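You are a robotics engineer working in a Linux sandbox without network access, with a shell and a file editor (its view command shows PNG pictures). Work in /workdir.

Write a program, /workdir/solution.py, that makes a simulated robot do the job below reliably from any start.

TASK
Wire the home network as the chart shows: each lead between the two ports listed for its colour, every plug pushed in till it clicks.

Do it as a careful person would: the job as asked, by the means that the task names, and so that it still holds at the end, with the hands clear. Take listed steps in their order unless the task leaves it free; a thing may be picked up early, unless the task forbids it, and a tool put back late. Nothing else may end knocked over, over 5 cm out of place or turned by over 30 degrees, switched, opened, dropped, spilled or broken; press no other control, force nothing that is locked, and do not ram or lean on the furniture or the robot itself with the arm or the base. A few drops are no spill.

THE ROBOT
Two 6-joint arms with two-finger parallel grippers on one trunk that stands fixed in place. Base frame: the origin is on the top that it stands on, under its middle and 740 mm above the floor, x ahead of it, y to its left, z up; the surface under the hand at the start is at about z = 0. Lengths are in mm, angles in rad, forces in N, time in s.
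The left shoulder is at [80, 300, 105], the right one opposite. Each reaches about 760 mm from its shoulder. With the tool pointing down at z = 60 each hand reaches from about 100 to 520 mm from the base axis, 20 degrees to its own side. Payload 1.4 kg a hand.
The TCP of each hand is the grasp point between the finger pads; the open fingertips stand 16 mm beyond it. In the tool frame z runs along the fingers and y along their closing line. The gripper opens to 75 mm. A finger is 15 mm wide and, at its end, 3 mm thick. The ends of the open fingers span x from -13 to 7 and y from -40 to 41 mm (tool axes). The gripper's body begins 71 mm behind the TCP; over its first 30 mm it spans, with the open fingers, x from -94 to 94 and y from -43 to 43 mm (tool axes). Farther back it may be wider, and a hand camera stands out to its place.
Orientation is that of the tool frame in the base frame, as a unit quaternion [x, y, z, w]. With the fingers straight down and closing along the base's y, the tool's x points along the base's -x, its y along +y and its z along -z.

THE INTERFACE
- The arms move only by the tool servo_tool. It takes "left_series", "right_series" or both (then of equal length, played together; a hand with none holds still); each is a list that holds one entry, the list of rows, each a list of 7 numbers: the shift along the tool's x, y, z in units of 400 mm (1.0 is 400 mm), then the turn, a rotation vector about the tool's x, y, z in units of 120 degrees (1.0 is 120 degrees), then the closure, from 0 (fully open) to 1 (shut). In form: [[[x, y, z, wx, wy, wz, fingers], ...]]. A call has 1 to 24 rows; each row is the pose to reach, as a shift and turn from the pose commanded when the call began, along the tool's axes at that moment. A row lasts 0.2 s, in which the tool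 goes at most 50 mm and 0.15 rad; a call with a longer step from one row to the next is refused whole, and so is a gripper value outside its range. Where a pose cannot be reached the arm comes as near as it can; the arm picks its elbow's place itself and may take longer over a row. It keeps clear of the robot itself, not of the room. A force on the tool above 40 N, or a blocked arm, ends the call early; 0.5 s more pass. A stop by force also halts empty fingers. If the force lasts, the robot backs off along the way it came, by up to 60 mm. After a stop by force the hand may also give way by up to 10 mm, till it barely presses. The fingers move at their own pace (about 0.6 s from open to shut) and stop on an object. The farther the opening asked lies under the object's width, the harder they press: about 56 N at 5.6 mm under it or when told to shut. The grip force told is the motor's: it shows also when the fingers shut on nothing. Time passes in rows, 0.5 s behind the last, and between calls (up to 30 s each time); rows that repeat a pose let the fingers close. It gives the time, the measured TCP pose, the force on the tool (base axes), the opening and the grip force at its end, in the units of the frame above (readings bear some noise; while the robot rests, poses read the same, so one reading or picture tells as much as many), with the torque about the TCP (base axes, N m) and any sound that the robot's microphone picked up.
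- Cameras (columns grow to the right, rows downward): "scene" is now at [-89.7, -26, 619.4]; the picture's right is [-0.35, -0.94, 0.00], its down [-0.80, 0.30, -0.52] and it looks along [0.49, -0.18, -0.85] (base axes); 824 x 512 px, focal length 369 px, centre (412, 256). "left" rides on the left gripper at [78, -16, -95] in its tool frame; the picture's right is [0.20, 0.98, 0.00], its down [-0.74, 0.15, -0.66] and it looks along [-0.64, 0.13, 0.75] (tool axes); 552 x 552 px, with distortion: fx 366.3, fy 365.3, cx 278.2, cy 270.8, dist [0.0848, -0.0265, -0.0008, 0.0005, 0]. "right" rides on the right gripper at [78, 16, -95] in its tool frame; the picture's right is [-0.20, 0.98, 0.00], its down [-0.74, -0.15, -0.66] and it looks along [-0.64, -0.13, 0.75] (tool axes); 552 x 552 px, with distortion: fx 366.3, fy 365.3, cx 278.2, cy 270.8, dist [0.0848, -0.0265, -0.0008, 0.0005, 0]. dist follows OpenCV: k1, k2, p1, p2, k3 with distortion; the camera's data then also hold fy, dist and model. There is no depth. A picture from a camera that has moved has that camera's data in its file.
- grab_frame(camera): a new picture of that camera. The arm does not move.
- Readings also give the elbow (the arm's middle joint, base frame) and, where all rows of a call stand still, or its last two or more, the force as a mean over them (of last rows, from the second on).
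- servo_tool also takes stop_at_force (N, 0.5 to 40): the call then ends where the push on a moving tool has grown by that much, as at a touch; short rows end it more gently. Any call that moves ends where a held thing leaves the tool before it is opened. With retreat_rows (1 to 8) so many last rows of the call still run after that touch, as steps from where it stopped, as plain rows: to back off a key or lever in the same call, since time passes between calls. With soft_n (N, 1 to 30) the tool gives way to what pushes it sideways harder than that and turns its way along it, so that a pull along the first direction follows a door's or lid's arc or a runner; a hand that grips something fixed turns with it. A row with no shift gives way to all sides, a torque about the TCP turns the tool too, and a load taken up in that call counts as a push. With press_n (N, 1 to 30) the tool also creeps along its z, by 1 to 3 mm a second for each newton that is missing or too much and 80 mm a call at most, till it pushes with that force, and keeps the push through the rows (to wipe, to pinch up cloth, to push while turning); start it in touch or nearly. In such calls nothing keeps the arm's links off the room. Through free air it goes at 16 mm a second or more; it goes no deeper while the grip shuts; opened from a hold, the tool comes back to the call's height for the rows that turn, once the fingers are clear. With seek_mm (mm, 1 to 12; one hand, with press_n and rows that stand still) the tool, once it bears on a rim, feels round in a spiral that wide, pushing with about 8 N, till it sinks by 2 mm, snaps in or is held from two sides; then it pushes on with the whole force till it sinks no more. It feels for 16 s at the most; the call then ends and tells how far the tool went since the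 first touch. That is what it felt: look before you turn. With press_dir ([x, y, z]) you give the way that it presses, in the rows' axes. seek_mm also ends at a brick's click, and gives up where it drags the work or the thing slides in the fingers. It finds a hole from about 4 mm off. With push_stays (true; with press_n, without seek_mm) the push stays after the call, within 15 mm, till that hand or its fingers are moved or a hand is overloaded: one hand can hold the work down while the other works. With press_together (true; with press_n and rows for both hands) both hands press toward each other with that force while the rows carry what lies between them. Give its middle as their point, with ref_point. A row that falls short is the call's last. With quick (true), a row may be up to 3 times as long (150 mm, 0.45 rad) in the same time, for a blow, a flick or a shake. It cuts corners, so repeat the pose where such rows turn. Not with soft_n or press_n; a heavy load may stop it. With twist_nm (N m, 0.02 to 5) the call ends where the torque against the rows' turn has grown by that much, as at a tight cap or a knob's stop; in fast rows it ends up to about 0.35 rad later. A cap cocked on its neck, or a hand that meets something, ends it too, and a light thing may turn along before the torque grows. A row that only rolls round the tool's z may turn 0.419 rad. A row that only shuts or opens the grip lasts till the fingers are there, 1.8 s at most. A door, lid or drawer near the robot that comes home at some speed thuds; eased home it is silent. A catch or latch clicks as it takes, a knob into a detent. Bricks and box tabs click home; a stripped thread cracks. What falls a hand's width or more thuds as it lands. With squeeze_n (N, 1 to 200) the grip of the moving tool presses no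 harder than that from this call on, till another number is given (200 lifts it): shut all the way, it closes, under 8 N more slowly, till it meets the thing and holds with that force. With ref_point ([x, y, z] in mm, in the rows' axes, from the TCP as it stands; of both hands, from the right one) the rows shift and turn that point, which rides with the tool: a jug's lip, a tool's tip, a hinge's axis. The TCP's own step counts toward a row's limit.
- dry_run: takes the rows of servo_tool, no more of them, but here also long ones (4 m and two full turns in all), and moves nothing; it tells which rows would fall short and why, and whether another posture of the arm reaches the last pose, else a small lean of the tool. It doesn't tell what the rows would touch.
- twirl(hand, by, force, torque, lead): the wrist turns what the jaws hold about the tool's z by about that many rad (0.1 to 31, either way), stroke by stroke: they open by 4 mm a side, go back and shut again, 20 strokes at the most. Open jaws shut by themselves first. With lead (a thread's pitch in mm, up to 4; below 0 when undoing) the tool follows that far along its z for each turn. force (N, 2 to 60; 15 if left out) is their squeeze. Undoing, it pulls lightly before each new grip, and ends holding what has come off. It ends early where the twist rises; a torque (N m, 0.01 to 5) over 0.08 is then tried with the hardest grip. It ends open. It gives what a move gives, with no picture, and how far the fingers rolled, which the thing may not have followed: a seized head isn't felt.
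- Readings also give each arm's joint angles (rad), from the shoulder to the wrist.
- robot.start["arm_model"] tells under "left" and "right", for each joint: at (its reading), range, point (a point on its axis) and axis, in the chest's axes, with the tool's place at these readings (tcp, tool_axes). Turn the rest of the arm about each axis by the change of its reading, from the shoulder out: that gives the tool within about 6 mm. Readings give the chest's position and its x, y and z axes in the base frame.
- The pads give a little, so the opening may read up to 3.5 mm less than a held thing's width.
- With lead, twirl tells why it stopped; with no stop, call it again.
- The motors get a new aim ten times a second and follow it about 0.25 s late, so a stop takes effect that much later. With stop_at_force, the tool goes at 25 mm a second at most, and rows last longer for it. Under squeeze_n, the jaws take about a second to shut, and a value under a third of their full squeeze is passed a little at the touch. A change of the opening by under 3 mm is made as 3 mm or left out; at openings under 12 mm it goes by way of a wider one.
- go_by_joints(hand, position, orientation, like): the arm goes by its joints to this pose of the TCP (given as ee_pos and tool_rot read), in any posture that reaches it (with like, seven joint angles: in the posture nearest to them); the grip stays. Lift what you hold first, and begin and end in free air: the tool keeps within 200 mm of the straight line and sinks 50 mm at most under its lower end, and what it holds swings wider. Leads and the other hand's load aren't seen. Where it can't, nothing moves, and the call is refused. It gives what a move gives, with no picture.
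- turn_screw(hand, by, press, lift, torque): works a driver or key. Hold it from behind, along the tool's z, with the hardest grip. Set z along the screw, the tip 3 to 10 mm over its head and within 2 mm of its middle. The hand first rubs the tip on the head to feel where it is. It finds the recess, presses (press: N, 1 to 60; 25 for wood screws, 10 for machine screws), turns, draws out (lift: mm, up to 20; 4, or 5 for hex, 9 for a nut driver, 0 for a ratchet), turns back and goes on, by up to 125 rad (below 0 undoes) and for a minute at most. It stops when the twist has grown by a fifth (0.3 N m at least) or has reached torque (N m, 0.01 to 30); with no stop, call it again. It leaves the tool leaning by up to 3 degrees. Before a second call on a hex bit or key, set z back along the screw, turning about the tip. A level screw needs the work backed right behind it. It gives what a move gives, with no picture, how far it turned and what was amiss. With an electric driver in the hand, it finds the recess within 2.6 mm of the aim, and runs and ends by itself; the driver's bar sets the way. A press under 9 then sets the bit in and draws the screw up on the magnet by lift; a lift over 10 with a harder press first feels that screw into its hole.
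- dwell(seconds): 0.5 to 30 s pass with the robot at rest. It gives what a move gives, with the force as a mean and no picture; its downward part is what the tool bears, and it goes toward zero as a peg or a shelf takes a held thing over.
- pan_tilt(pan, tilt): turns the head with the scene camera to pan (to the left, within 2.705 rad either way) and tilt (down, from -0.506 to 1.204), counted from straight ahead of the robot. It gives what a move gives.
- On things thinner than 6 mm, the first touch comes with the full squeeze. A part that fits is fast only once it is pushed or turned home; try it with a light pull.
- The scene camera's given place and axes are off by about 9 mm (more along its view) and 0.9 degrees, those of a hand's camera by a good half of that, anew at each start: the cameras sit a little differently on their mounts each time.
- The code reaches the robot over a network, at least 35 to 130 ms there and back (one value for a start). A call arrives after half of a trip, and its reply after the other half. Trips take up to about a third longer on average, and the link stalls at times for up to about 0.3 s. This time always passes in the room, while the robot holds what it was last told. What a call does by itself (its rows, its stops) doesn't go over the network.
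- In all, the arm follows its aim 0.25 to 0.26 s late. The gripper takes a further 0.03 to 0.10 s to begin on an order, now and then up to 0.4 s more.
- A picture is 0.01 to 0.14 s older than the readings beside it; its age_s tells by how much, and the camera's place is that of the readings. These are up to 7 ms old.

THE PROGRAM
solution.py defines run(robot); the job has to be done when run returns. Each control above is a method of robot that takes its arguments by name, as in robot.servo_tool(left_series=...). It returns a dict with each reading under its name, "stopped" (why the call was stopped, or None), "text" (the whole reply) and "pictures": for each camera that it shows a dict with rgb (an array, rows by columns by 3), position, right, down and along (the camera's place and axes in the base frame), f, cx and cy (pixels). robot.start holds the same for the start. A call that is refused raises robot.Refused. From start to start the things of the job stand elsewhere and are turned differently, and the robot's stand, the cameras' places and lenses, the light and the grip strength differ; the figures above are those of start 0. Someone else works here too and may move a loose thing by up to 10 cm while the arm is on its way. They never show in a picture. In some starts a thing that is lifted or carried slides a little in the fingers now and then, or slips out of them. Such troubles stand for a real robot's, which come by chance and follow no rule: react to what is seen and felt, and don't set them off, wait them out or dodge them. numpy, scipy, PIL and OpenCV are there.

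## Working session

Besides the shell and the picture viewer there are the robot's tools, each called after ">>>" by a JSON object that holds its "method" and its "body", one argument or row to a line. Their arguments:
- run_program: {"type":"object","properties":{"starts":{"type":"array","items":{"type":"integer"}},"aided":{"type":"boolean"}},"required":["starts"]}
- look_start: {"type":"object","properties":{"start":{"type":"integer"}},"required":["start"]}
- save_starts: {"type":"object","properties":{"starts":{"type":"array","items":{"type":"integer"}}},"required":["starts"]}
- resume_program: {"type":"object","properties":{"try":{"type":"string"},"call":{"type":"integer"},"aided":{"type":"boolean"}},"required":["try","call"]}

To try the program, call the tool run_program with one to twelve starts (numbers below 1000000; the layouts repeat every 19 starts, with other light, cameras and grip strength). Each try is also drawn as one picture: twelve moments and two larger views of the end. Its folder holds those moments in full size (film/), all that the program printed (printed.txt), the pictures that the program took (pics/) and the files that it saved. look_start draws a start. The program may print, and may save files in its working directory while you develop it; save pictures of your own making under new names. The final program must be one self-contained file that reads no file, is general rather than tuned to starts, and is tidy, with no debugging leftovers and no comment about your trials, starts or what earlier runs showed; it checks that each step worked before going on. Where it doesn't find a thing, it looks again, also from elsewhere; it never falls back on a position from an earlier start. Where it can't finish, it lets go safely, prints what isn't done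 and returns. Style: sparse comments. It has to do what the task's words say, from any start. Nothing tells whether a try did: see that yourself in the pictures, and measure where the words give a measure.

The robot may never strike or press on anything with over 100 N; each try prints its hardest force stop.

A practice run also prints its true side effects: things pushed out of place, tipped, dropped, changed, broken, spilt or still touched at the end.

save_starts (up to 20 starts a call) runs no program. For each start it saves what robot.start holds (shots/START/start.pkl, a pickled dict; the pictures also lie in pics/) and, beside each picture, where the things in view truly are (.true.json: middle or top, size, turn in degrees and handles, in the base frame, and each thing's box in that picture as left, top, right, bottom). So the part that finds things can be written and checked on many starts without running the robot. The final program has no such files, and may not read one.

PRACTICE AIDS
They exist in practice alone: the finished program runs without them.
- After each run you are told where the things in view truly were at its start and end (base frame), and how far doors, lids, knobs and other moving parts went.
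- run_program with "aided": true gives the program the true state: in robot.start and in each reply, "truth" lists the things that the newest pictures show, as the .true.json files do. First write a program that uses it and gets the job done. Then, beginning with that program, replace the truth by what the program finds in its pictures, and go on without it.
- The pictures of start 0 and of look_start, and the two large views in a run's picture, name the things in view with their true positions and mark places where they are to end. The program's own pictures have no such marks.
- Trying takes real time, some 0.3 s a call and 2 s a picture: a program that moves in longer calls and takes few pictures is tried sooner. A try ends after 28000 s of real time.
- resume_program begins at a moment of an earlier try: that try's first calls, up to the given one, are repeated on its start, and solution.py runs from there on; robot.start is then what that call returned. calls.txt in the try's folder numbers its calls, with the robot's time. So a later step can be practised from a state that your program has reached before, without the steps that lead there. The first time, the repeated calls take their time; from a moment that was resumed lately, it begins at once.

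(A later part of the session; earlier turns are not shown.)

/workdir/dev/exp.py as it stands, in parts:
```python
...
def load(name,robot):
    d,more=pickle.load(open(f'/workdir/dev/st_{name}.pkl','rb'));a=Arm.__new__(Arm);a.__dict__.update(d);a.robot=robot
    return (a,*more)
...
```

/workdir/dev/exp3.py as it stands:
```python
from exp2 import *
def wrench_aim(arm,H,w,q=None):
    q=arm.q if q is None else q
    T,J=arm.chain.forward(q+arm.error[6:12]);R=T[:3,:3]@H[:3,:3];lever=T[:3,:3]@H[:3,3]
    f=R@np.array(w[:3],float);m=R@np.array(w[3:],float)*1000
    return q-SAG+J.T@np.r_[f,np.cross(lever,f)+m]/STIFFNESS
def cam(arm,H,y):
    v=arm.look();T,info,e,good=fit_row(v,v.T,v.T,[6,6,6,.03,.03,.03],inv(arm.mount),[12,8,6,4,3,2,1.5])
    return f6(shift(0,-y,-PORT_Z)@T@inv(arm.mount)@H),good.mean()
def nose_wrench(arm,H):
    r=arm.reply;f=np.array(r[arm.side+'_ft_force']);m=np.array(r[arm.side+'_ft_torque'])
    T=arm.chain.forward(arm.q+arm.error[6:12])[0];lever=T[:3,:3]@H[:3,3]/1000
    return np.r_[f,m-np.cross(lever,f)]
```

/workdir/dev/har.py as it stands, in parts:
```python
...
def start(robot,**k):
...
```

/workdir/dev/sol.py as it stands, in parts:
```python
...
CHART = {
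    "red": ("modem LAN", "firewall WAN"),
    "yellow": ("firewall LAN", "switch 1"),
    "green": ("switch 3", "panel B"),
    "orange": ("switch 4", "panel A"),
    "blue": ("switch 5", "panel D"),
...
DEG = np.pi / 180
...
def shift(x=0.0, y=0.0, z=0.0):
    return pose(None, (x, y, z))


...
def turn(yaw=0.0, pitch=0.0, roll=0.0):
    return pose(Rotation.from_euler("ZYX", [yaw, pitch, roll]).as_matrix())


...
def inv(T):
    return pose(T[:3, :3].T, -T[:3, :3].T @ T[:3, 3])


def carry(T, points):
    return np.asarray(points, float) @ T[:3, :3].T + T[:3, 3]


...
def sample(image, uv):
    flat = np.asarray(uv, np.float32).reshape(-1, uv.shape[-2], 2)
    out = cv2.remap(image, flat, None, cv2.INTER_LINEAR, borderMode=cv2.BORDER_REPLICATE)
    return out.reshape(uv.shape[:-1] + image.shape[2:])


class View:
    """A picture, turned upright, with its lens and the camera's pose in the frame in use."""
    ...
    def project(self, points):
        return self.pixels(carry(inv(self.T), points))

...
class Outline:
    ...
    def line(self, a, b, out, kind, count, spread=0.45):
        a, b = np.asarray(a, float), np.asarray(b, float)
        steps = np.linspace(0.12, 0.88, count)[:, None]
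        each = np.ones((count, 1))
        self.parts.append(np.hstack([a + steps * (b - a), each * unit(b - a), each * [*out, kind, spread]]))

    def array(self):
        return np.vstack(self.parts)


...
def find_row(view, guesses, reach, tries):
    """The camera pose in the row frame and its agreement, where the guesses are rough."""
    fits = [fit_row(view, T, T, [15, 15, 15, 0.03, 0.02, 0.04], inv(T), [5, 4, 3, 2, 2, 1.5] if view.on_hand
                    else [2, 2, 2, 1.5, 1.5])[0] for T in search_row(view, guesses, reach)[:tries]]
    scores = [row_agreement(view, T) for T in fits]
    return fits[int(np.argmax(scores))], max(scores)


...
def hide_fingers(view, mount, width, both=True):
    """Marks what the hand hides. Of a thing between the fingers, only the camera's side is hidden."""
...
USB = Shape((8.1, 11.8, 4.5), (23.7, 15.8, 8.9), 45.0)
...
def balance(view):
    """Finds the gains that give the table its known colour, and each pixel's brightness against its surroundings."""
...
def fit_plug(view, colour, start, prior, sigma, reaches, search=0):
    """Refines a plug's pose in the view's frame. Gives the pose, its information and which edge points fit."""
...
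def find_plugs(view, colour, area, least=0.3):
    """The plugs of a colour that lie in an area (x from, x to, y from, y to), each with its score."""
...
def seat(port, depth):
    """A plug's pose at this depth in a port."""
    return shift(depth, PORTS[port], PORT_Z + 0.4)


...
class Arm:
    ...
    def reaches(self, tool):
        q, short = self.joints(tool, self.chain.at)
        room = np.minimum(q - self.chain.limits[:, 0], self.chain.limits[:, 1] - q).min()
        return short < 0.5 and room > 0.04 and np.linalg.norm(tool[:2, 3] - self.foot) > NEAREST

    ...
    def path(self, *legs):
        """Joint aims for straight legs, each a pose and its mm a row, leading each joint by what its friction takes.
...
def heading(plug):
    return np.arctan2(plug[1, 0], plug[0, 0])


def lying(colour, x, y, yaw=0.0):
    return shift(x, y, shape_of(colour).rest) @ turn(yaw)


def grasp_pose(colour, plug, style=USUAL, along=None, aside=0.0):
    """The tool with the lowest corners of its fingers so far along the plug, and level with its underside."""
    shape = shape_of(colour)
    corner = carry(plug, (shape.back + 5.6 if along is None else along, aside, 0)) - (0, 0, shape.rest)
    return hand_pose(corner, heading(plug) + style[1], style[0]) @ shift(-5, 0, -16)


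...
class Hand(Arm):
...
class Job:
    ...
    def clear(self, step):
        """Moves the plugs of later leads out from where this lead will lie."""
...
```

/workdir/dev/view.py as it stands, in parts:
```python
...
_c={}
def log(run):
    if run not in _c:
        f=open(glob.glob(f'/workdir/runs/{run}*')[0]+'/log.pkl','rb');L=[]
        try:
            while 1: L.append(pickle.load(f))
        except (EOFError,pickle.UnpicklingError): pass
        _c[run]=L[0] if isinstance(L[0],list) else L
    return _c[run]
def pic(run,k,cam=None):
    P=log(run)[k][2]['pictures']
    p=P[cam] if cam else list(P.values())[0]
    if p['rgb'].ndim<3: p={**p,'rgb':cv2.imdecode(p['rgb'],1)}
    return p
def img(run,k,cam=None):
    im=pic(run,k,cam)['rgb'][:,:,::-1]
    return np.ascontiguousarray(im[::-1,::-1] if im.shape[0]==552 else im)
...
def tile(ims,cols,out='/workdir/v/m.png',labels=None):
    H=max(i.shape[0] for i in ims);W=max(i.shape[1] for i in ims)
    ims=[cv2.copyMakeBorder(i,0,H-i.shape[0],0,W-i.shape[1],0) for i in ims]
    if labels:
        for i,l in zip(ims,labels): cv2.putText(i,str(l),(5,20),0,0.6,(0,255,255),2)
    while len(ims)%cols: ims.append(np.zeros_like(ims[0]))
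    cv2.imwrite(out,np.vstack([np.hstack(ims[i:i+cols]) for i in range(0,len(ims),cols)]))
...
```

View /workdir/v/m.png

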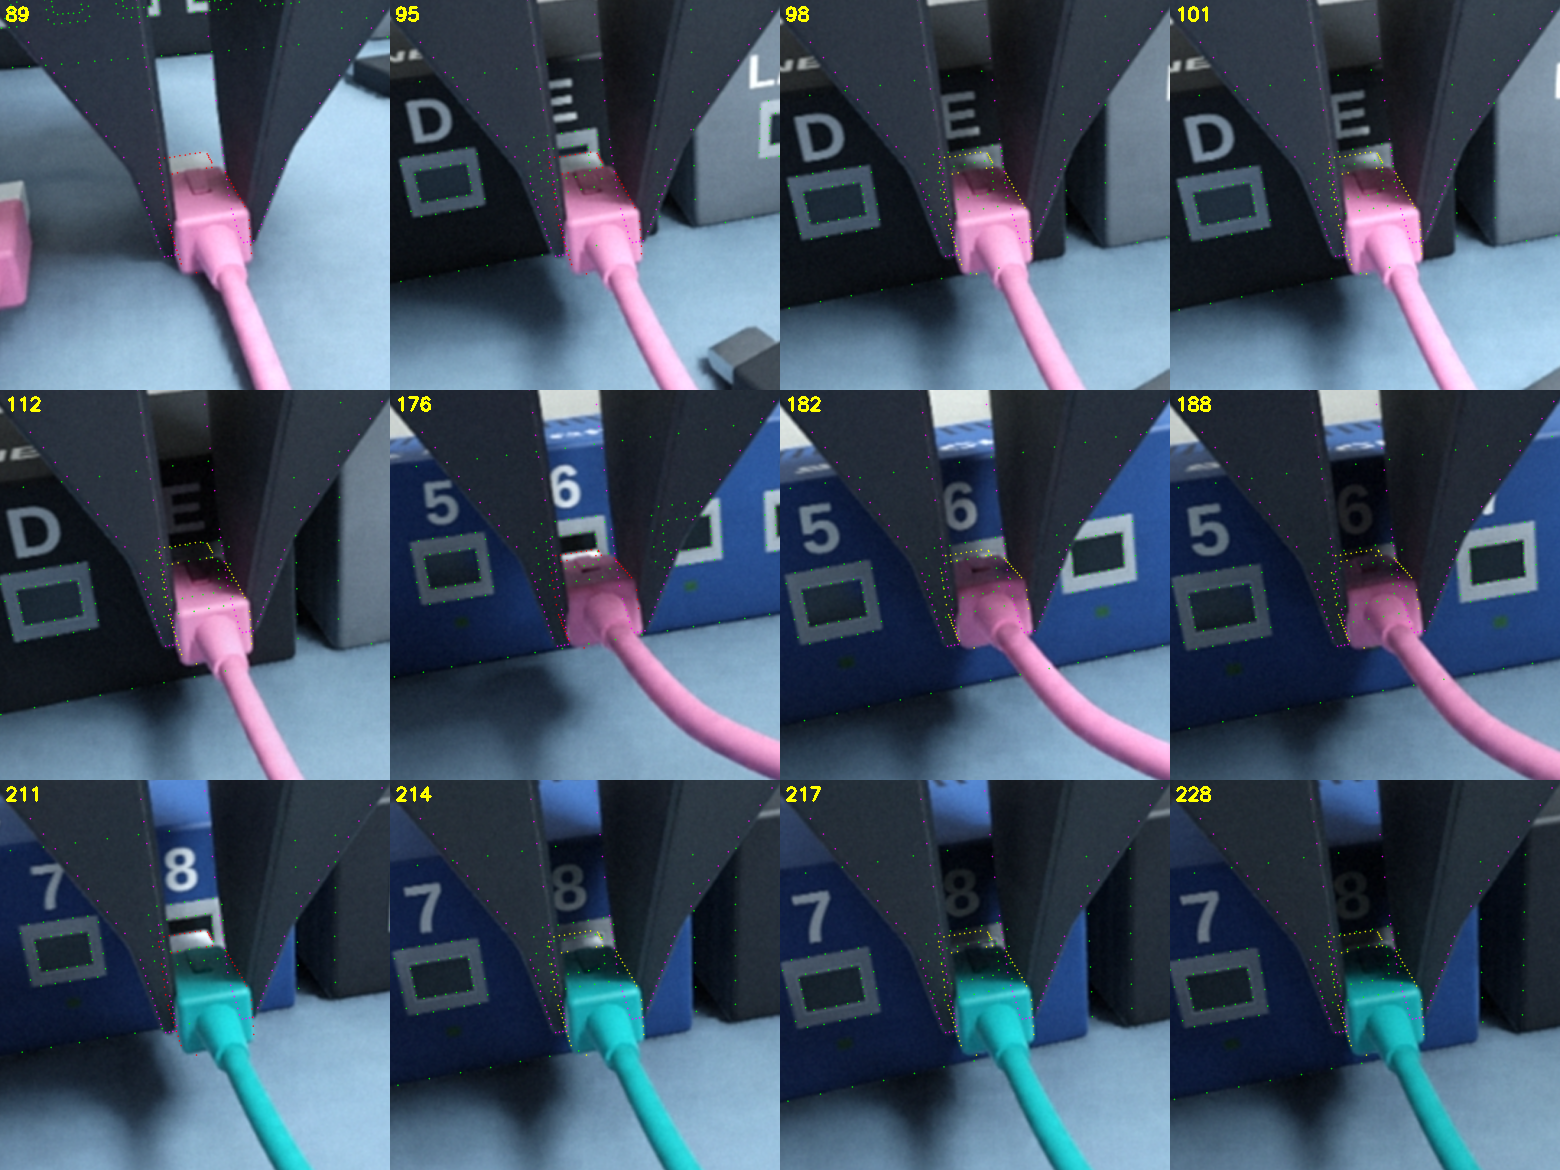

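```bash
cd /workdir/dev && cat > an21.py <<'E'
from view import *
from sol import *
import sys
np.set_printoptions(precision=1,suppress=True,linewidth=200)
run=sys.argv[1];L=log(run)
notes={e[1]:e[2] for e in L if e[0]=='note' and e[1]!='scene'}
for a in sys.argv[2:]:
    lo,hi=map(int,a.split('-'))
    for k in range(lo,hi+1):
        e=L[k]
        if e[0]=='grab_frame' and k in notes:
            n=notes[k];T=n['T']@inv(n['mount'])
            P=carry(T,[(5,0,16),(-5,0,16),(-16,0,4.6),(-45.7,0,-38)])
            f=lambda z:np.interp(z,P[1:,2],P[1:,0])
            print(k,'tilt %.1f'%(np.arcsin(T[0,2])/DEG),'yaw %.1f roll %.1f'%(np.arctan2(-T[0,1],T[1,1])/DEG,np.arcsin(T[2,1])/DEG),'corner',P[0],'front@54 %.1f @83 %.1f'%(f(54),f(83)),'heard',e[2].get('heard'))
        elif e[0]=='servo_tool':
            s='left' if 'left_series' in e[1] else 'right';r=e[2]
            print(k,'   ',len(e[1][s+'_series'][0]),'F',np.array(r[s+'_ft_force']),'T',np.round(np.array(r[s+'_ft_torque'])*10,1),'pos',np.array(r[s+'_ee_pos']),'w',r[s+'_width'],r.get('heard'),r['stopped'])
E
python3 an21.py 028_start0 93-113 179-188 212-229; python3 an21.py 028_start5 349-360 385-401; python3 view.py 028_start0 3 1 115 118 231 
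```

```text
93 tilt 24.2 yaw -0.5 roll -0.0 corner [ -44.  -297.6   27.8] front@54 -28.2 @83 -22.7 heard None
96     10 F [-6.3 -0.7 -1. ] T [-0.7  1.1 -0.3] pos [ 461.5 -300.9   46.1] w 12.9 None None
97 tilt 23.4 yaw -0.3 roll 0.0 corner [ -30.2 -297.1   27.1] front@54 -13.8 @83 -7.9 heard None
99     14 F [-9.2  0.7 -1.7] T [-1.   3.6  0.1] pos [ 463.5 -301.2   47.1] w 12.9 None None
100 tilt 23.7 yaw -1.2 roll 0.2 corner [ -30.1 -296.6   26.8] front@54 -13.8 @83 -8.1 heard None
102     19 F [-19.4   0.3  -5.5] T [-1.6  0.5 -1.3] pos [ 472.2 -301.8   44.8] w 12.9 None None
103     19 F [-20.3   0.   -4.2] T [ 0.3  1.3 -0.7] pos [ 474.8 -301.8   45.3] w 12.9 None None
104     18 F [-24.7  -0.3  -5.2] T [ 1.4 -3.7  0.7] pos [ 474.5 -302.5   44.9] w 12.9 None None
105     18 F [-22.   -0.7  -5.2] T [0.4 0.  0. ] pos [ 474.5 -302.2   45. ] w 12.9 None None
106     18 F [-23.4  -2.3  -5.4] T [ 1.4 -0.4  0. ] pos [ 474.6 -301.6   45.2] w 12.9 None None
107     18 F [-21.6  -1.   -4.5] T [0.7 0.6 0.2] pos [ 474.5 -302.    45.3] w 12.9 None None
108     18 F [-22.9  -1.2  -4.8] T [ 0.6  0.1 -0.1] pos [ 474.6 -302.    45.2] w 12.9 None None
109     18 F [-24.5   1.2  -5.4] T [ 0.7 -2.2  0.3] pos [ 474.5 -302.1   45.2] w 12.9 None None
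110     7 F [-3.5  0.6 -0.9] T [-1.  -1.3  0.1] pos [ 470.8 -301.5   43.3] w 12.9 None None
111 tilt 23.7 yaw -0.6 roll -0.2 corner [ -20.4 -297.4   24.2] front@54 -3.6 @83 2.1 heard None
113     3 F [-3.9 -0.2  0.5] T [ 0.7 -1.6  0.4] pos [ 470.6 -302.9   43.5] w 23.8 None None
180     13 F [-8.9  0.7 -3.4] T [-2.   1.7 -1. ] pos [466.1 -50.7  44.2] w 12.9 None None
181 tilt 35.1 yaw -1.2 roll 0.8 corner [-23.9 -45.9  21.1] front@54 -13.3 @83 -13.5 heard None
183     18 F [-18.9  -3.4  -3.8] T [-1.6  0.4 -0.6] pos [469.6 -51.7  44. ] w 12.9 None None
184     18 F [-19.7  -2.3  -3.2] T [-1.1  2.5  0.5] pos [472.2 -53.   45. ] w 12.9 None None
185     18 F [-25.9  -2.5  -4. ] T [-2.7  1.4  0.2] pos [475.5 -53.5  45.3] w 12.9 snap None
186     7 F [-3.3 -1.2 -1.7] T [ 1.8 -2.6  0.5] pos [469.9 -49.2  43.1] w 12.9 None None
187 tilt 34.4 yaw -0.7 roll -0.3 corner [-17.9 -46.4  21.2] front@54 -6.9 @83 -6.7 heard None
212     10 F [-8.8 -3.  -1.6] T [ 0.2  0.1 -0.2] pos [ 465.  -113.    44.4] w 12.9 None None
213 tilt 24.3 yaw -0.0 roll -0.0 corner [ -26.8 -108.9   24.4] front@54 -10.3 @83 -4.9 heard None
215     13 F [-12.7  -0.8  -4. ] T [-2.2  2.1 -0.8] pos [ 471.1 -113.2   45.1] w 12.9 None None
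216 tilt 25.2 yaw -1.9 roll 0.6 corner [ -22.4 -108.    23.8] front@54 -6.4 @83 -1.5 heard None
218     18 F [-18.   -2.3  -3.9] T [-1.3  2.6 -0.2] pos [ 473.9 -114.6   45.2] w 12.9 None None
219     18 F [-25.9  -4.8  -3.6] T [0.3 0.2 0. ] pos [ 475.2 -115.3   45.6] w 12.9 None None
220     18 F [-24.   -3.2  -3.4] T [-0.2  1.7  0. ] pos [ 475.6 -115.6   45.8] w 12.9 None None
221     18 F [-23.8  -1.9  -2.9] T [-0.6  0.1  0.3] pos [ 475.7 -115.7   45.8] w 12.9 None None
222     18 F [-23.4  -3.   -3.3] T [ 1.  -0.5  0.5] pos [ 475.5 -115.5   45.9] w 12.9 None None
223     18 F [-25.3  -4.7  -3.4] T [ 1.8 -0.9  0.2] pos [ 475.6 -115.5   45.8] w 12.9 None None
224     18 F [-25.3  -4.1  -3.4] T [0.4 0.3 0.3] pos [ 475.6 -115.6   45.8] w 12.9 None None
225     18 F [-26.4  -4.1  -3.1] T [1.  0.3 0.1] pos [ 475.6 -115.6   45.7] w 12.9 None None
226     7 F [-4.8 -0.1 -2. ] T [-1.7 -1.4  0. ] pos [ 470.8 -112.9   44.5] w 12.9 None None
227 tilt 23.9 yaw -0.5 roll -0.1 corner [ -20.9 -109.    24.3] front@54 -4.2 @83 1.5 heard None
229     3 F [-4.9 -1.6  0.3] T [ 1.1 -1.4  0.2] pos [ 470.4 -114.9   44.5] w 23.8 None None
349 tilt 24.8 yaw 0.0 roll -0.1 corner [ -27.9 -467.3   27.5] front@54 -12.3 @83 -7.1 heard None
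351     14 F [-10.6   0.8  -0.9] T [-1.3  0.6 -1.6] pos [ 420.  -420.8   47.4] w 14.6 None None
352 tilt 25.7 yaw -0.8 roll 0.1 corner [ -23.7 -467.3   26.9] front@54 -8.5 @83 -3.9 heard None
354     19 F [-13.2   1.7  -3.5] T [-2.5  1.4 -1.9] pos [ 421.9 -420.5   47.7] w 14.6 None None
355     19 F [-19.9   3.5  -4.3] T [-2.5  1.  -1.4] pos [ 424.6 -420.3   48.2] w 14.6 None None
356     18 F [-21.3   3.2  -4.8] T [-2.5  1.4 -1.1] pos [ 426.  -420.4   48.2] w 14.6 None None
357     18 F [-21.2   1.5  -3.6] T [-0.5  0.8 -0.7] pos [ 427.5 -420.    48.3] w 14.6 snap None
358     7 F [-2.   0.1 -1.5] T [-0.2 -1.7 -1.1] pos [ 422.9 -422.4   46.5] w 14.6 None None
359 tilt 26.3 yaw -0.3 roll -0.2 corner [ -18.6 -467.6   27.5] front@54 -3.7 @83 0.7 heard None
385 tilt 31.1 yaw -0.6 roll -0.0 corner [ -24.6 -396.4   25.4] front@54 -12.0 @83 -10.1 heard None
387     14 F [-9.8  0.7 -4.2] T [ 0.   0.8 -0.6] pos [ 419.5 -349.5   47.2] w 14.6 None None
388 tilt 32.0 yaw -1.6 roll 0.8 corner [ -23.1 -396.3   24.9] front@54 -10.9 @83 -9.4 heard None
390     19 F [-13.3   0.9  -5.1] T [ 0.3  1.8 -1.3] pos [ 421.2 -349.2   47.5] w 14.6 None None
391     19 F [-19.4  -1.   -4.3] T [ 1.5  2.7 -0.2] pos [ 422.6 -348.9   47.9] w 14.6 None None
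392     18 F [-21.4   0.   -3.9] T [1.4 1.8 0. ] pos [ 422.8 -348.9   47.9] w 14.6 None None
393     18 F [-21.1  -0.4  -2.7] T [2.5 0.8 0.2] pos [ 422.8 -348.8   47.9] w 14.6 None None
394     18 F [-20.6  -1.2  -2.8] T [ 2.5 -0.9  0.2] pos [ 422.8 -348.8   47.9] w 14.6 None None
395     18 F [-21.1   0.1  -2.8] T [ 2.4  2.5 -0.1] pos [ 422.8 -348.9   47.9] w 14.6 None None
396     18 F [-20.8  -0.2  -3.2] T [ 2.3  1.1 -0.4] pos [ 422.8 -348.8   47.9] w 14.6 None None
397     18 F [-21.3  -0.9  -3.7] T [ 1.7  1.8 -0.1] pos [ 422.8 -348.9   47.9] w 14.6 None None
398     7 F [-6.  -1.1 -1. ] T [ 2.1 -5.4  0.7] pos [ 418.3 -350.4   45.4] w 14.6 None None
399 tilt 31.3 yaw -0.6 roll 0.1 corner [ -21.6 -396.7   25.4] front@54 -9.1 @83 -7.3 heard None
401     3 F [-6.1 -0.6 -2.1] T [-0.1 -1.  -0.4] pos [ 418.3 -350.9   45.8] w 25.7 None NoneTraceback (most recent call last):
  File "/workdir/dev/view.py", line 35, in <module>
    ims=[img(run,k) for k in ks]
         ~~~^^^^^^^
  File "/workdir/dev/view.py", line 19, in img
    im=pic(run,k,cam)['rgb'][:,:,::-1]
       ~~~^^^^^^^^^^^
  File "/workdir/dev/view.py", line 15, in pic
    p=P[cam] if cam else list(P.values())[0]
                         ~~~~~~~~~~~~~~~~^^^
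IndexError: list index out of range
```

```bash
cd /workdir/dev && python3 -c "
from view import *
L=log('028_start0')
print([(k,L[k][0]) for k in range(110,122)])
print(L[109][2]['text'])
"
```

```text
[(110, 'servo_tool'), (111, 'grab_frame'), (112, 'note'), (113, 'servo_tool'), (114, 'servo_tool'), (115, 'servo_tool'), (116, 'grab_frame'), (117, 'note'), (118, 'servo_tool'), (119, 'grab_frame'), (120, 'note'), (121, 'servo_tool')]
clock: 142.8
left_ee_pos: [299.5, 339.4, 151.0]
left_tool_rot: [0.034, 0.994, 0.002, 0.107]
left_ft_force: [0.3, -0.6, -1.8]
left_ft_torque: [0.06, -0.07, 0.06]
left_width: 74.9
left_gripper_force: 0.0
left_joint angles: [-0.148, -0.14, 0.0, 1.836, 1.232, 1.536, -0.215]
left_elbow: [43.0, 297.0, 365.9]
right_ee_pos: [474.5, -302.1, 45.2]
right_tool_rot: [-0.022, 0.973, -0.006, 0.228]
right_ft_force: [-24.5, 1.2, -5.4]
right_ft_torque: [0.07, -0.22, 0.03]
right_width: 12.9
right_gripper_force: 55.9
right_joint angles: [0.0, 0.333, 0.0, 1.777, 0.572, 1.574, -0.045]
right_elbow: [165.8, -300.1, 354.1]
right joints allow a turn about the tool's z of: [2.094, -1.92]
chest position: [0.0, 0.0, 105.1]
chest axes: [[1.0, 0.0, -0.0001], [0.0, 1.0, 0.0], [0.0001, 0.0, 1.0]]
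head pan, tilt: [0.002, 0.949]
```

```bash
cd /workdir/dev && cat > pv.py <<'E'
# python3 pv.py RUN cols size  k[:x,y,z[:halfpx]] ... crops about a row-frame point (or whole picture)
from view import *
from sol import *
import sys
def crop_at(run,k,pt=None,half=70,size=400):
    L=log(run)
    while L[k][0]!='grab_frame':k-=1
    v=View(pic(run,k));im=img(run,k)
    if pt is None: return cv2.resize(im,(size,round(size*im.shape[0]/im.shape[1])),interpolation=cv2.INTER_AREA if size<im.shape[1] else cv2.INTER_CUBIC)
    n=[e[2] for e in L if e[0]=='note' and (e[1]==k or (e[1]=='scene' and not v.on_hand))][0];v.T=n['T']
    c=v.project(np.array([pt],float))[0];x,y=np.clip(np.round(c-half).astype(int),0,np.array(im.shape[1::-1])-2*half)
    return cv2.resize(im[y:y+2*half,x:x+2*half],(size,size),interpolation=cv2.INTER_CUBIC)
if __name__=='__main__':
    run,cols,size=sys.argv[1],int(sys.argv[2]),int(sys.argv[3]);ims=[]
    for a in sys.argv[4:]:
        r=run
        if '/' in a: r,a=a.split('/')
        p=a.split(':');ims.append(crop_at(r,int(p[0]),[float(x) for x in p[1].split(',')] if len(p)>1 else None,int(p[2]) if len(p)>2 else 70,size))
    tile(ims,cols,labels=[a.split(':')[0] for a in sys.argv[4:]])
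E
python3 pv.py 028_start0 3 520 116 231 268 268:-10,-298,27:60 028_start5/109 028_start5/363
```

```text
(no output)
```

View /workdir/v/m.png

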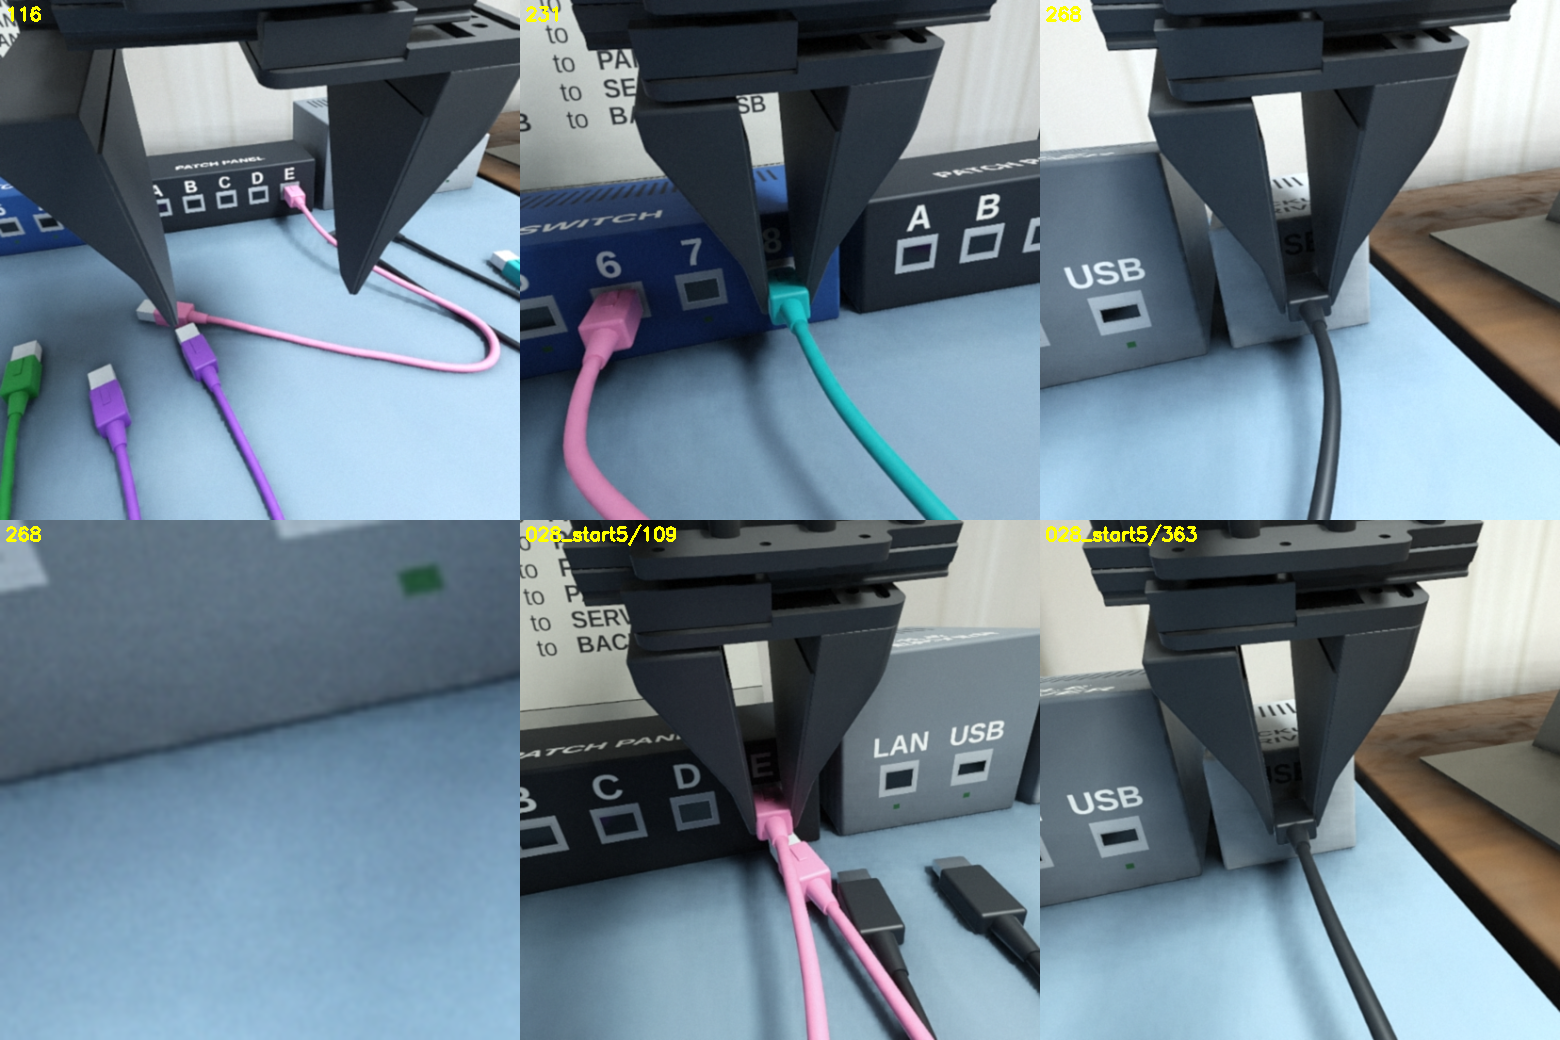

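```bash
cd /workdir/dev && python3 - <<'E'
from view import *
import os
seen=0
for d in sorted(os.listdir('/workdir/runs')):
    if not os.path.exists(f'/workdir/runs/{d}/log.pkl') or d[:3] not in('014','015','016','017','018','019','020','021','022','023','024','025','026'): continue
    try: L=log(d)
    except Exception as e: continue
    for k,e in enumerate(L):
        try: s=e[2].get('stopped')
        except Exception: continue
        if s and 'force on the tool passed' not in s and 'push' not in s[:90]:
            print(d,k,s[:260]);seen+=1
    import view; view._c.clear()
    if seen>8: break
E
ls /workdir/shots | head -30; ls /workdir/dev; cat /workdir/dev/an18.py | head -40
```

```text
014_start0 18 stopped in row 8 (left hand): the arm was blocked; the commanded pose is now the measured one
015_start0 7 stopped in row 1 (left hand): the arm was blocked; the commanded pose is now the measured one
015_start0 8 stopped in row 9 (left hand): the arm was blocked; the commanded pose is now the measured one
015_start0 9 stopped in row 7 (left hand): the arm was blocked; the commanded pose is now the measured one
015_start0 10 stopped in row 7 (left hand): the arm was blocked; the commanded pose is now the measured one
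019_start0 13 stopped in row 6 (left hand): the arm was blocked; the commanded pose is now the measured one
019_start0 56 stopped in row 10 (left hand): the arm was blocked; the commanded pose is now the measured one
019_start0 96 stopped in row 6 (left hand): the arm was blocked; the commanded pose is now the measured one
019_start0 138 stopped in row 6 (left hand): the arm was blocked; the commanded pose is now the measured one
0
1
10
11
12
13
14
15
16
17
18
2
3
4
5
6
7
8
9
__pycache__
an1.py
an10.py
an11.py
an12.py
an13.py
an14.py
an15.py
an16.py
an17.py
an18.py
an2.py
an20.py
an21.py
an22.py
an23.py
an24.py
an3.pkl
an3.py
an4.py
an5.py
an6.py
an7.py
an8.py
an9.py
ba.pkl
ba.py
ba2.py
base.py
build.sh
cam.py
exp.py
exp2.py
exp3.py
fing.py
har.py
mk_c.py
mont.py
ov.py
ov2.py
pl.py
pv.py
reach.py
rect.py
rows.pkl
sheet.py
sheet2.py
sol.py
src_old1
st_a.pkl
st_b.pkl
st_c.pkl
state.pkl
t1.py
t2.py
t3.py
trace_.py
view.py
from exp3 import *
from view import tile
ims=[]
for n in (1,4,5,9,7,10,13,0,12):
    s=pickle.load(open(f'../shots/{n}/start.pkl','rb'));v=View(s['pictures']['scene'])
    v.T,sc=find_row(v,[turn(a*DEG)@shift(-x,-60)@v.told for a in(-2,0,2) for x in range(370,551,20)],(160,15),8)
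    x,y=np.meshgrid(np.arange(20,-470,-1.),np.arange(470,-560,-1.),indexing='ij')
    im=sample(v.rgb,v.project(np.dstack([x,y,0*x+3])))[...,::-1].astype(np.uint8).copy()
    for xx in(-150,-364): cv2.line(im,(0,20-xx),(1030,20-xx),(0,0,0),1)
    ims.append(cv2.resize(im,None,fx=.62,fy=.62,interpolation=cv2.INTER_AREA))
tile(ims,3,labels=(1,4,5,9,7,10,13,0,12))
```

```bash
cd /workdir/dev && cat > an25.py <<'E'
from sol import *
import pickle
from view import tile
import sys
ims=[];ns=[int(a) for a in sys.argv[1:]]
for n in ns:
    s=pickle.load(open(f'../shots/{n}/start.pkl','rb'));v=View(s['pictures']['scene'])
    v.T,sc=find_row(v,[turn(a*DEG)@shift(-x,-60)@v.told for a in(-2,0,2) for x in range(370,551,20)],(160,15),8)
    x,y=np.meshgrid(np.arange(20,-400,-1.),np.arange(400,-540,-1.),indexing='ij')
    im=sample(v.rgb,v.project(np.dstack([x,y,0*x+3])))[...,::-1].astype(np.uint8).copy()
    for xx in(-150,): cv2.line(im,(0,20-xx),(1030,20-xx),(0,0,0),1)
    ims.append(cv2.resize(im,None,fx=.56,fy=.56,interpolation=cv2.INTER_AREA))
tile(ims,3,labels=ns)
E
python3 an25.py 1 2 3 4 6 7 8 9 10 11 12 13 14 15 16 17 18
```

```text
(no output)
```

View /workdir/v/m.png

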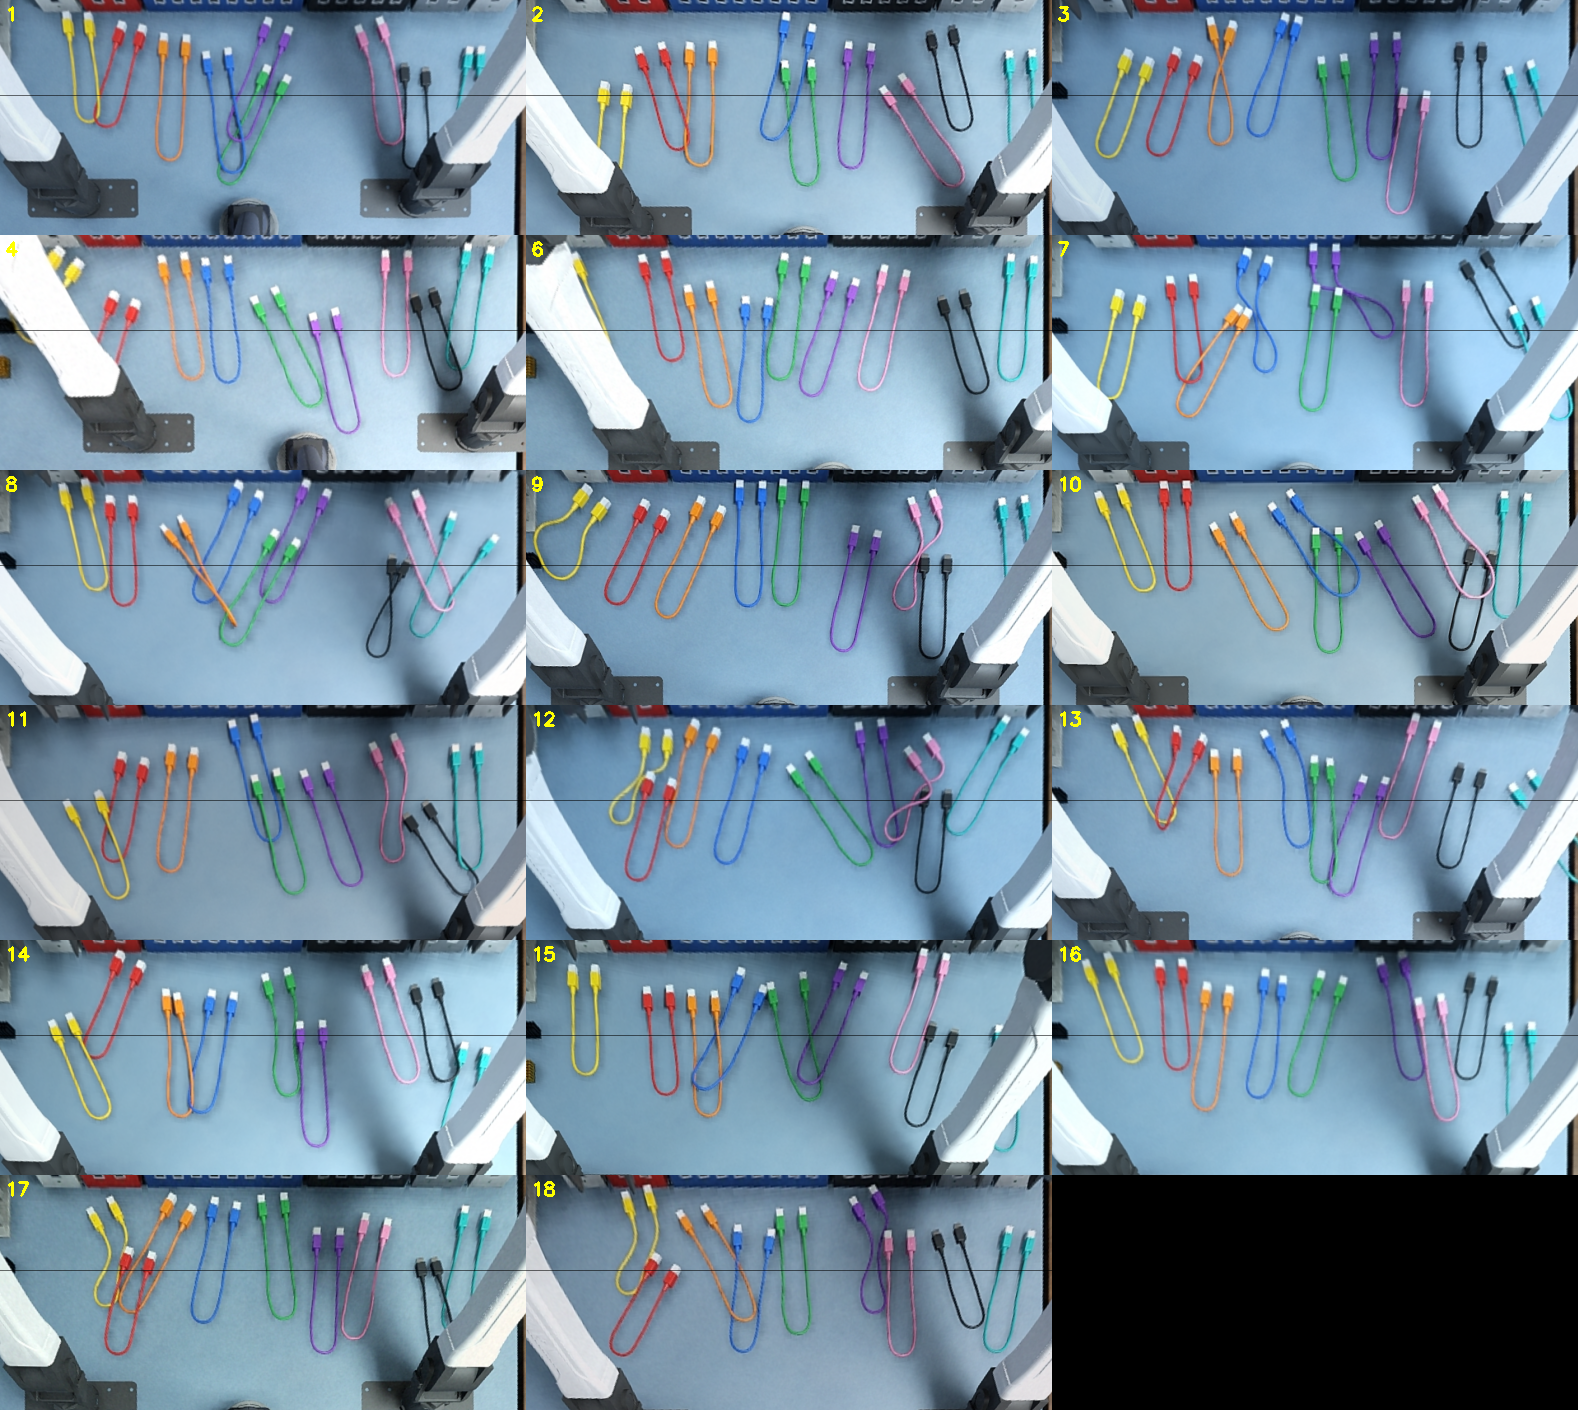

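```bash
cd /workdir/dev && cat > an26.py <<'E'
from sol import *
import pickle
rows={0:(504,1),1:(407,42),2:(445,107),3:(503,39),4:(410,146),5:(434,45),6:(441,135),8:(490,113),9:(453,33),12:(505,85),15:(493,11),18:(494,98)}
class R: start=pickle.load(open('../shots/0/start.pkl','rb'))
T32=(32*DEG,0.)
cases=[('purple R',-60,-220,-35,'panel C'),('purple R',-150,-230,-70,'panel C'),('pink R',-100,-290,-55,'panel E'),('pink R',-170,-300,-85,'panel E'),
('teal R',-100,-405,-60,'server LAN'),('teal R',-177,-405,-86,'server LAN'),('teal R',-200,-380,-90,'server LAN'),('black L',-50,-320,35,'server USB'),('black L',-140,-295,86,'server USB'),
('blue L',-170,-25,80,'switch 5'),('orange L',-80,50,55,'switch 4'),('orange L',-170,60,85,'switch 4'),('green L',-200,35,90,'switch 3'),('green R',-195,-140,0,'panel B'),
('yellow R',-100,230,0,'switch 1'),('yellow L',-40,270,45,'firewall LAN'),('yellow L',-130,290,75,'firewall LAN'),('red L',-175,150,0,'modem LAN'),('red R',-175,110,-95,'firewall WAN'),
('teal L',-130,-440,0,'switch 8'),('black R',-130,-365,0,'backup USB'),('pink L',-160,-260,0,'switch 6'),('blue R',-170,-60,0,'panel D')]
H={n:[Hand(R,s,shift(-x,-y),{}) for s in('left','right')] for n,(x,y) in rows.items()}
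print(' '*26,' '.join('%4d'%n for n in rows))
for name,x,y,yaw,port in cases:
    out=[]
    for n in rows:
        P=lying('red',x,y,yaw*DEG);s=''
        for h in H[n]:
            c=h.side[0]
            port_ok=h.reaches(grasp_pose('red',seat(port,15),T32))
            if h.reaches(grasp_pose('red',P,T32)): s+=c.upper() if port_ok else c
            elif port_ok and any(h.reaches(grasp_pose('red',P,(32*DEG,t*DEG))) for t in(-25,25)): s+='~'
            elif port_ok and h.reaches(grasp_pose('red',P,(18*DEG,0))): s+='/'
            else: s+='.'
        out.append('%4s'%s)
    print('%-9s %5d %5d %4d'%(name,x,y,yaw),' '.join(out))
E
python3 an26.py
```

```text
                              0    1    2    3    4    5    6    8    9   12   15   18
purple R    -60  -220  -35   .R   lR   LR   lR   LR   lR   LR   lR   lR   lR   lR   lR
purple R   -150  -230  -70   lR   l~   L~   lR   L~   l~   L~   l~   lR   lR   lR   l~
pink R     -100  -290  -55   .R   lR   lR   .R   LR   lR   lR   lR   lR   lR   .R   lR
pink R     -170  -300  -85   .R   l~   l~   lR   L.   l~   l~   l~   l~   l~   .R   l~
teal R     -100  -405  -60   .R   .R   .R   .R   lR   .R   lR   .R   .R   .R   .R   .R
teal R     -177  -405  -86   .R   ..   lR   .R   l~   .R   l~   .R   .R   .R   .R   .R
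teal R     -200  -380  -90   .R   ..   l~   .R   l.   ..   l~   l~   .R   .R   .R   l~
black L     -50  -320   35   .R   .R   .R   .R   .R   .R   .R   .R   .R   .R   .R   .R
black L    -140  -295   86   .R   .R   .R   .R   .R   .R   .R   .R   .R   .R   .R   .R
blue L     -170   -25   80   .R   .R   .R   ~R   .R   .R   ~R   ~R   .R   ~R   .R   ~R
orange L    -80    50   55   LR   LR   LR   LR   Lr   LR   Lr   Lr   LR   Lr   LR   Lr
orange L   -170    60   85   .R   .R   ~R   ~R   ~r   .R   ~r   ~r   .R   ~r   .R   ~r
green L    -200    35   90   .R   .R   .r   .R   .r   .R   .r   .r   .R   .r   .R   .r
green R    -195  -140    0   lR   lR   LR   lR   LR   lR   LR   LR   lR   lR   lR   lR
yellow R   -100   230    0   L.   L.   L.   L.   L.   L.   L.   L.   L.   L.   L.   L.
yellow L    -40   270   45   L.   L.   L.   L.   L.   L.   L.   L.   L.   L.   L.   L.
yellow L   -130   290   75   L.   L.   L.   L.   L.   L.   L.   L.   L.   L.   L.   L.
red L      -175   150    0   Lr   ~r   L.   Lr   ..   Lr   /.   L.   Lr   L.   Lr   L.
red R      -175   110  -95   L.   L.   L.   L.   L.   L.   L.   L.   L.   L.   L.   L.
teal L     -130  -440    0   .R   .R   .R   .R   .R   .R   .R   .R   .R   .R   .R   .R
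black R    -130  -365    0   .R   .R   .R   .R   .R   .R   .R   .R   .R   .R   .R   .R
pink L     -160  -260    0   .R   ~/   LR   ~R   LR   ~R   LR   LR   ~R   LR   .R   LR
blue R     -170   -60    0   lR   lR   lR   lR   LR   lR   LR   lR   lR   lR   lR   lR
```

```bash
cd /workdir/dev && cat an20.py | head -40; cat > t4.py <<'E'
from view import *
from sol import *
import sys,time
def looks(run):
    L=log(run)
    for e in L:
        if e[0]=='note' and e[1]!='scene' and e[2]['held'] is None and e[2]['width']>50:
            n=e[2];v=View(pic(run,e[1]));v.T=n['T'];hide_fingers(v,n['mount'],n['width']);balance(v);v.k=e[1];yield v
if __name__=='__main__':
  run=sys.argv[1];ks=[int(a) for a in sys.argv[2:]]
  for v in looks(run):
    if ks and v.k not in ks: continue
    x,y,_=v.T[:3,3];area=(max(x+15,-330),x+270,max(y-170,-520),min(y+170,380));t=time.time();out=[]
    for c in CHART:
        for s,T in find_plugs(v,c,area,0.25):
            P,_,good=fit_plug(v,c,T,T,(4,4,2.5,0.04,0.025,0.15),(5,3,2,1.5),0)
            out.append('%s(%.0f,%.0f,%.0f) %.2f %d/%d'%(c,T[0,3],T[1,3],heading(T)/DEG,s,good.sum(),len(good)))
    print(v.k,'%.1fs'%(time.time()-t),' | '.join(out))
E
python3 t4.py 028_start5 23 46 49 72 75 109 112 119 146 149 159 327 363; python3 t4.py 028_start0 23 46 72 75 115 116 132 156 231 234 268 287 327
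```

```text
from view import *
from har import *
np.set_printoptions(precision=1,suppress=True,linewidth=200)
def views(run):
    L=log(run)
    for e in L:
        if e[0]=='note' and isinstance(e[1],int):
            n=e[2];v=View(pic(run,e[1]));v.T=n['T'];hide_fingers(v,n['mount'],n['width']);balance(v);v.k=e[1];v.n=n;yield v
if __name__=='__main__':
  for run in sys.argv[1:]:
    res={}
    for v in views(run):
        if v.n['width']<20 or not v.n['placed']:continue
        o=v.T[:3,3]
        for c in CHART:
            for s,T in find_plugs(v,c,(o[0]+30,o[0]+190,o[1]-90,o[1]+90),0.8):
                P,info,good=fit_plug(v,c,T,T,(8,8,8,.01,.01,.15),(6,4,3,2,1.5,1.5))
                if good.sum()>40: res.setdefault((v.n['side'],c),[]).append(round(P[2,3]-shape_of(c).rest,1))
    print(run)
    for k in sorted(res):print('  ',k,np.array(res[k]))
116 0.2s green(-133,-95,14) 0.95 38/50 | pink(-117,-161,63) 0.48 19/43 | purple(-143,-190,15) 1.00 51/56 | purple(-166,-142,20) 1.00 58/58
```

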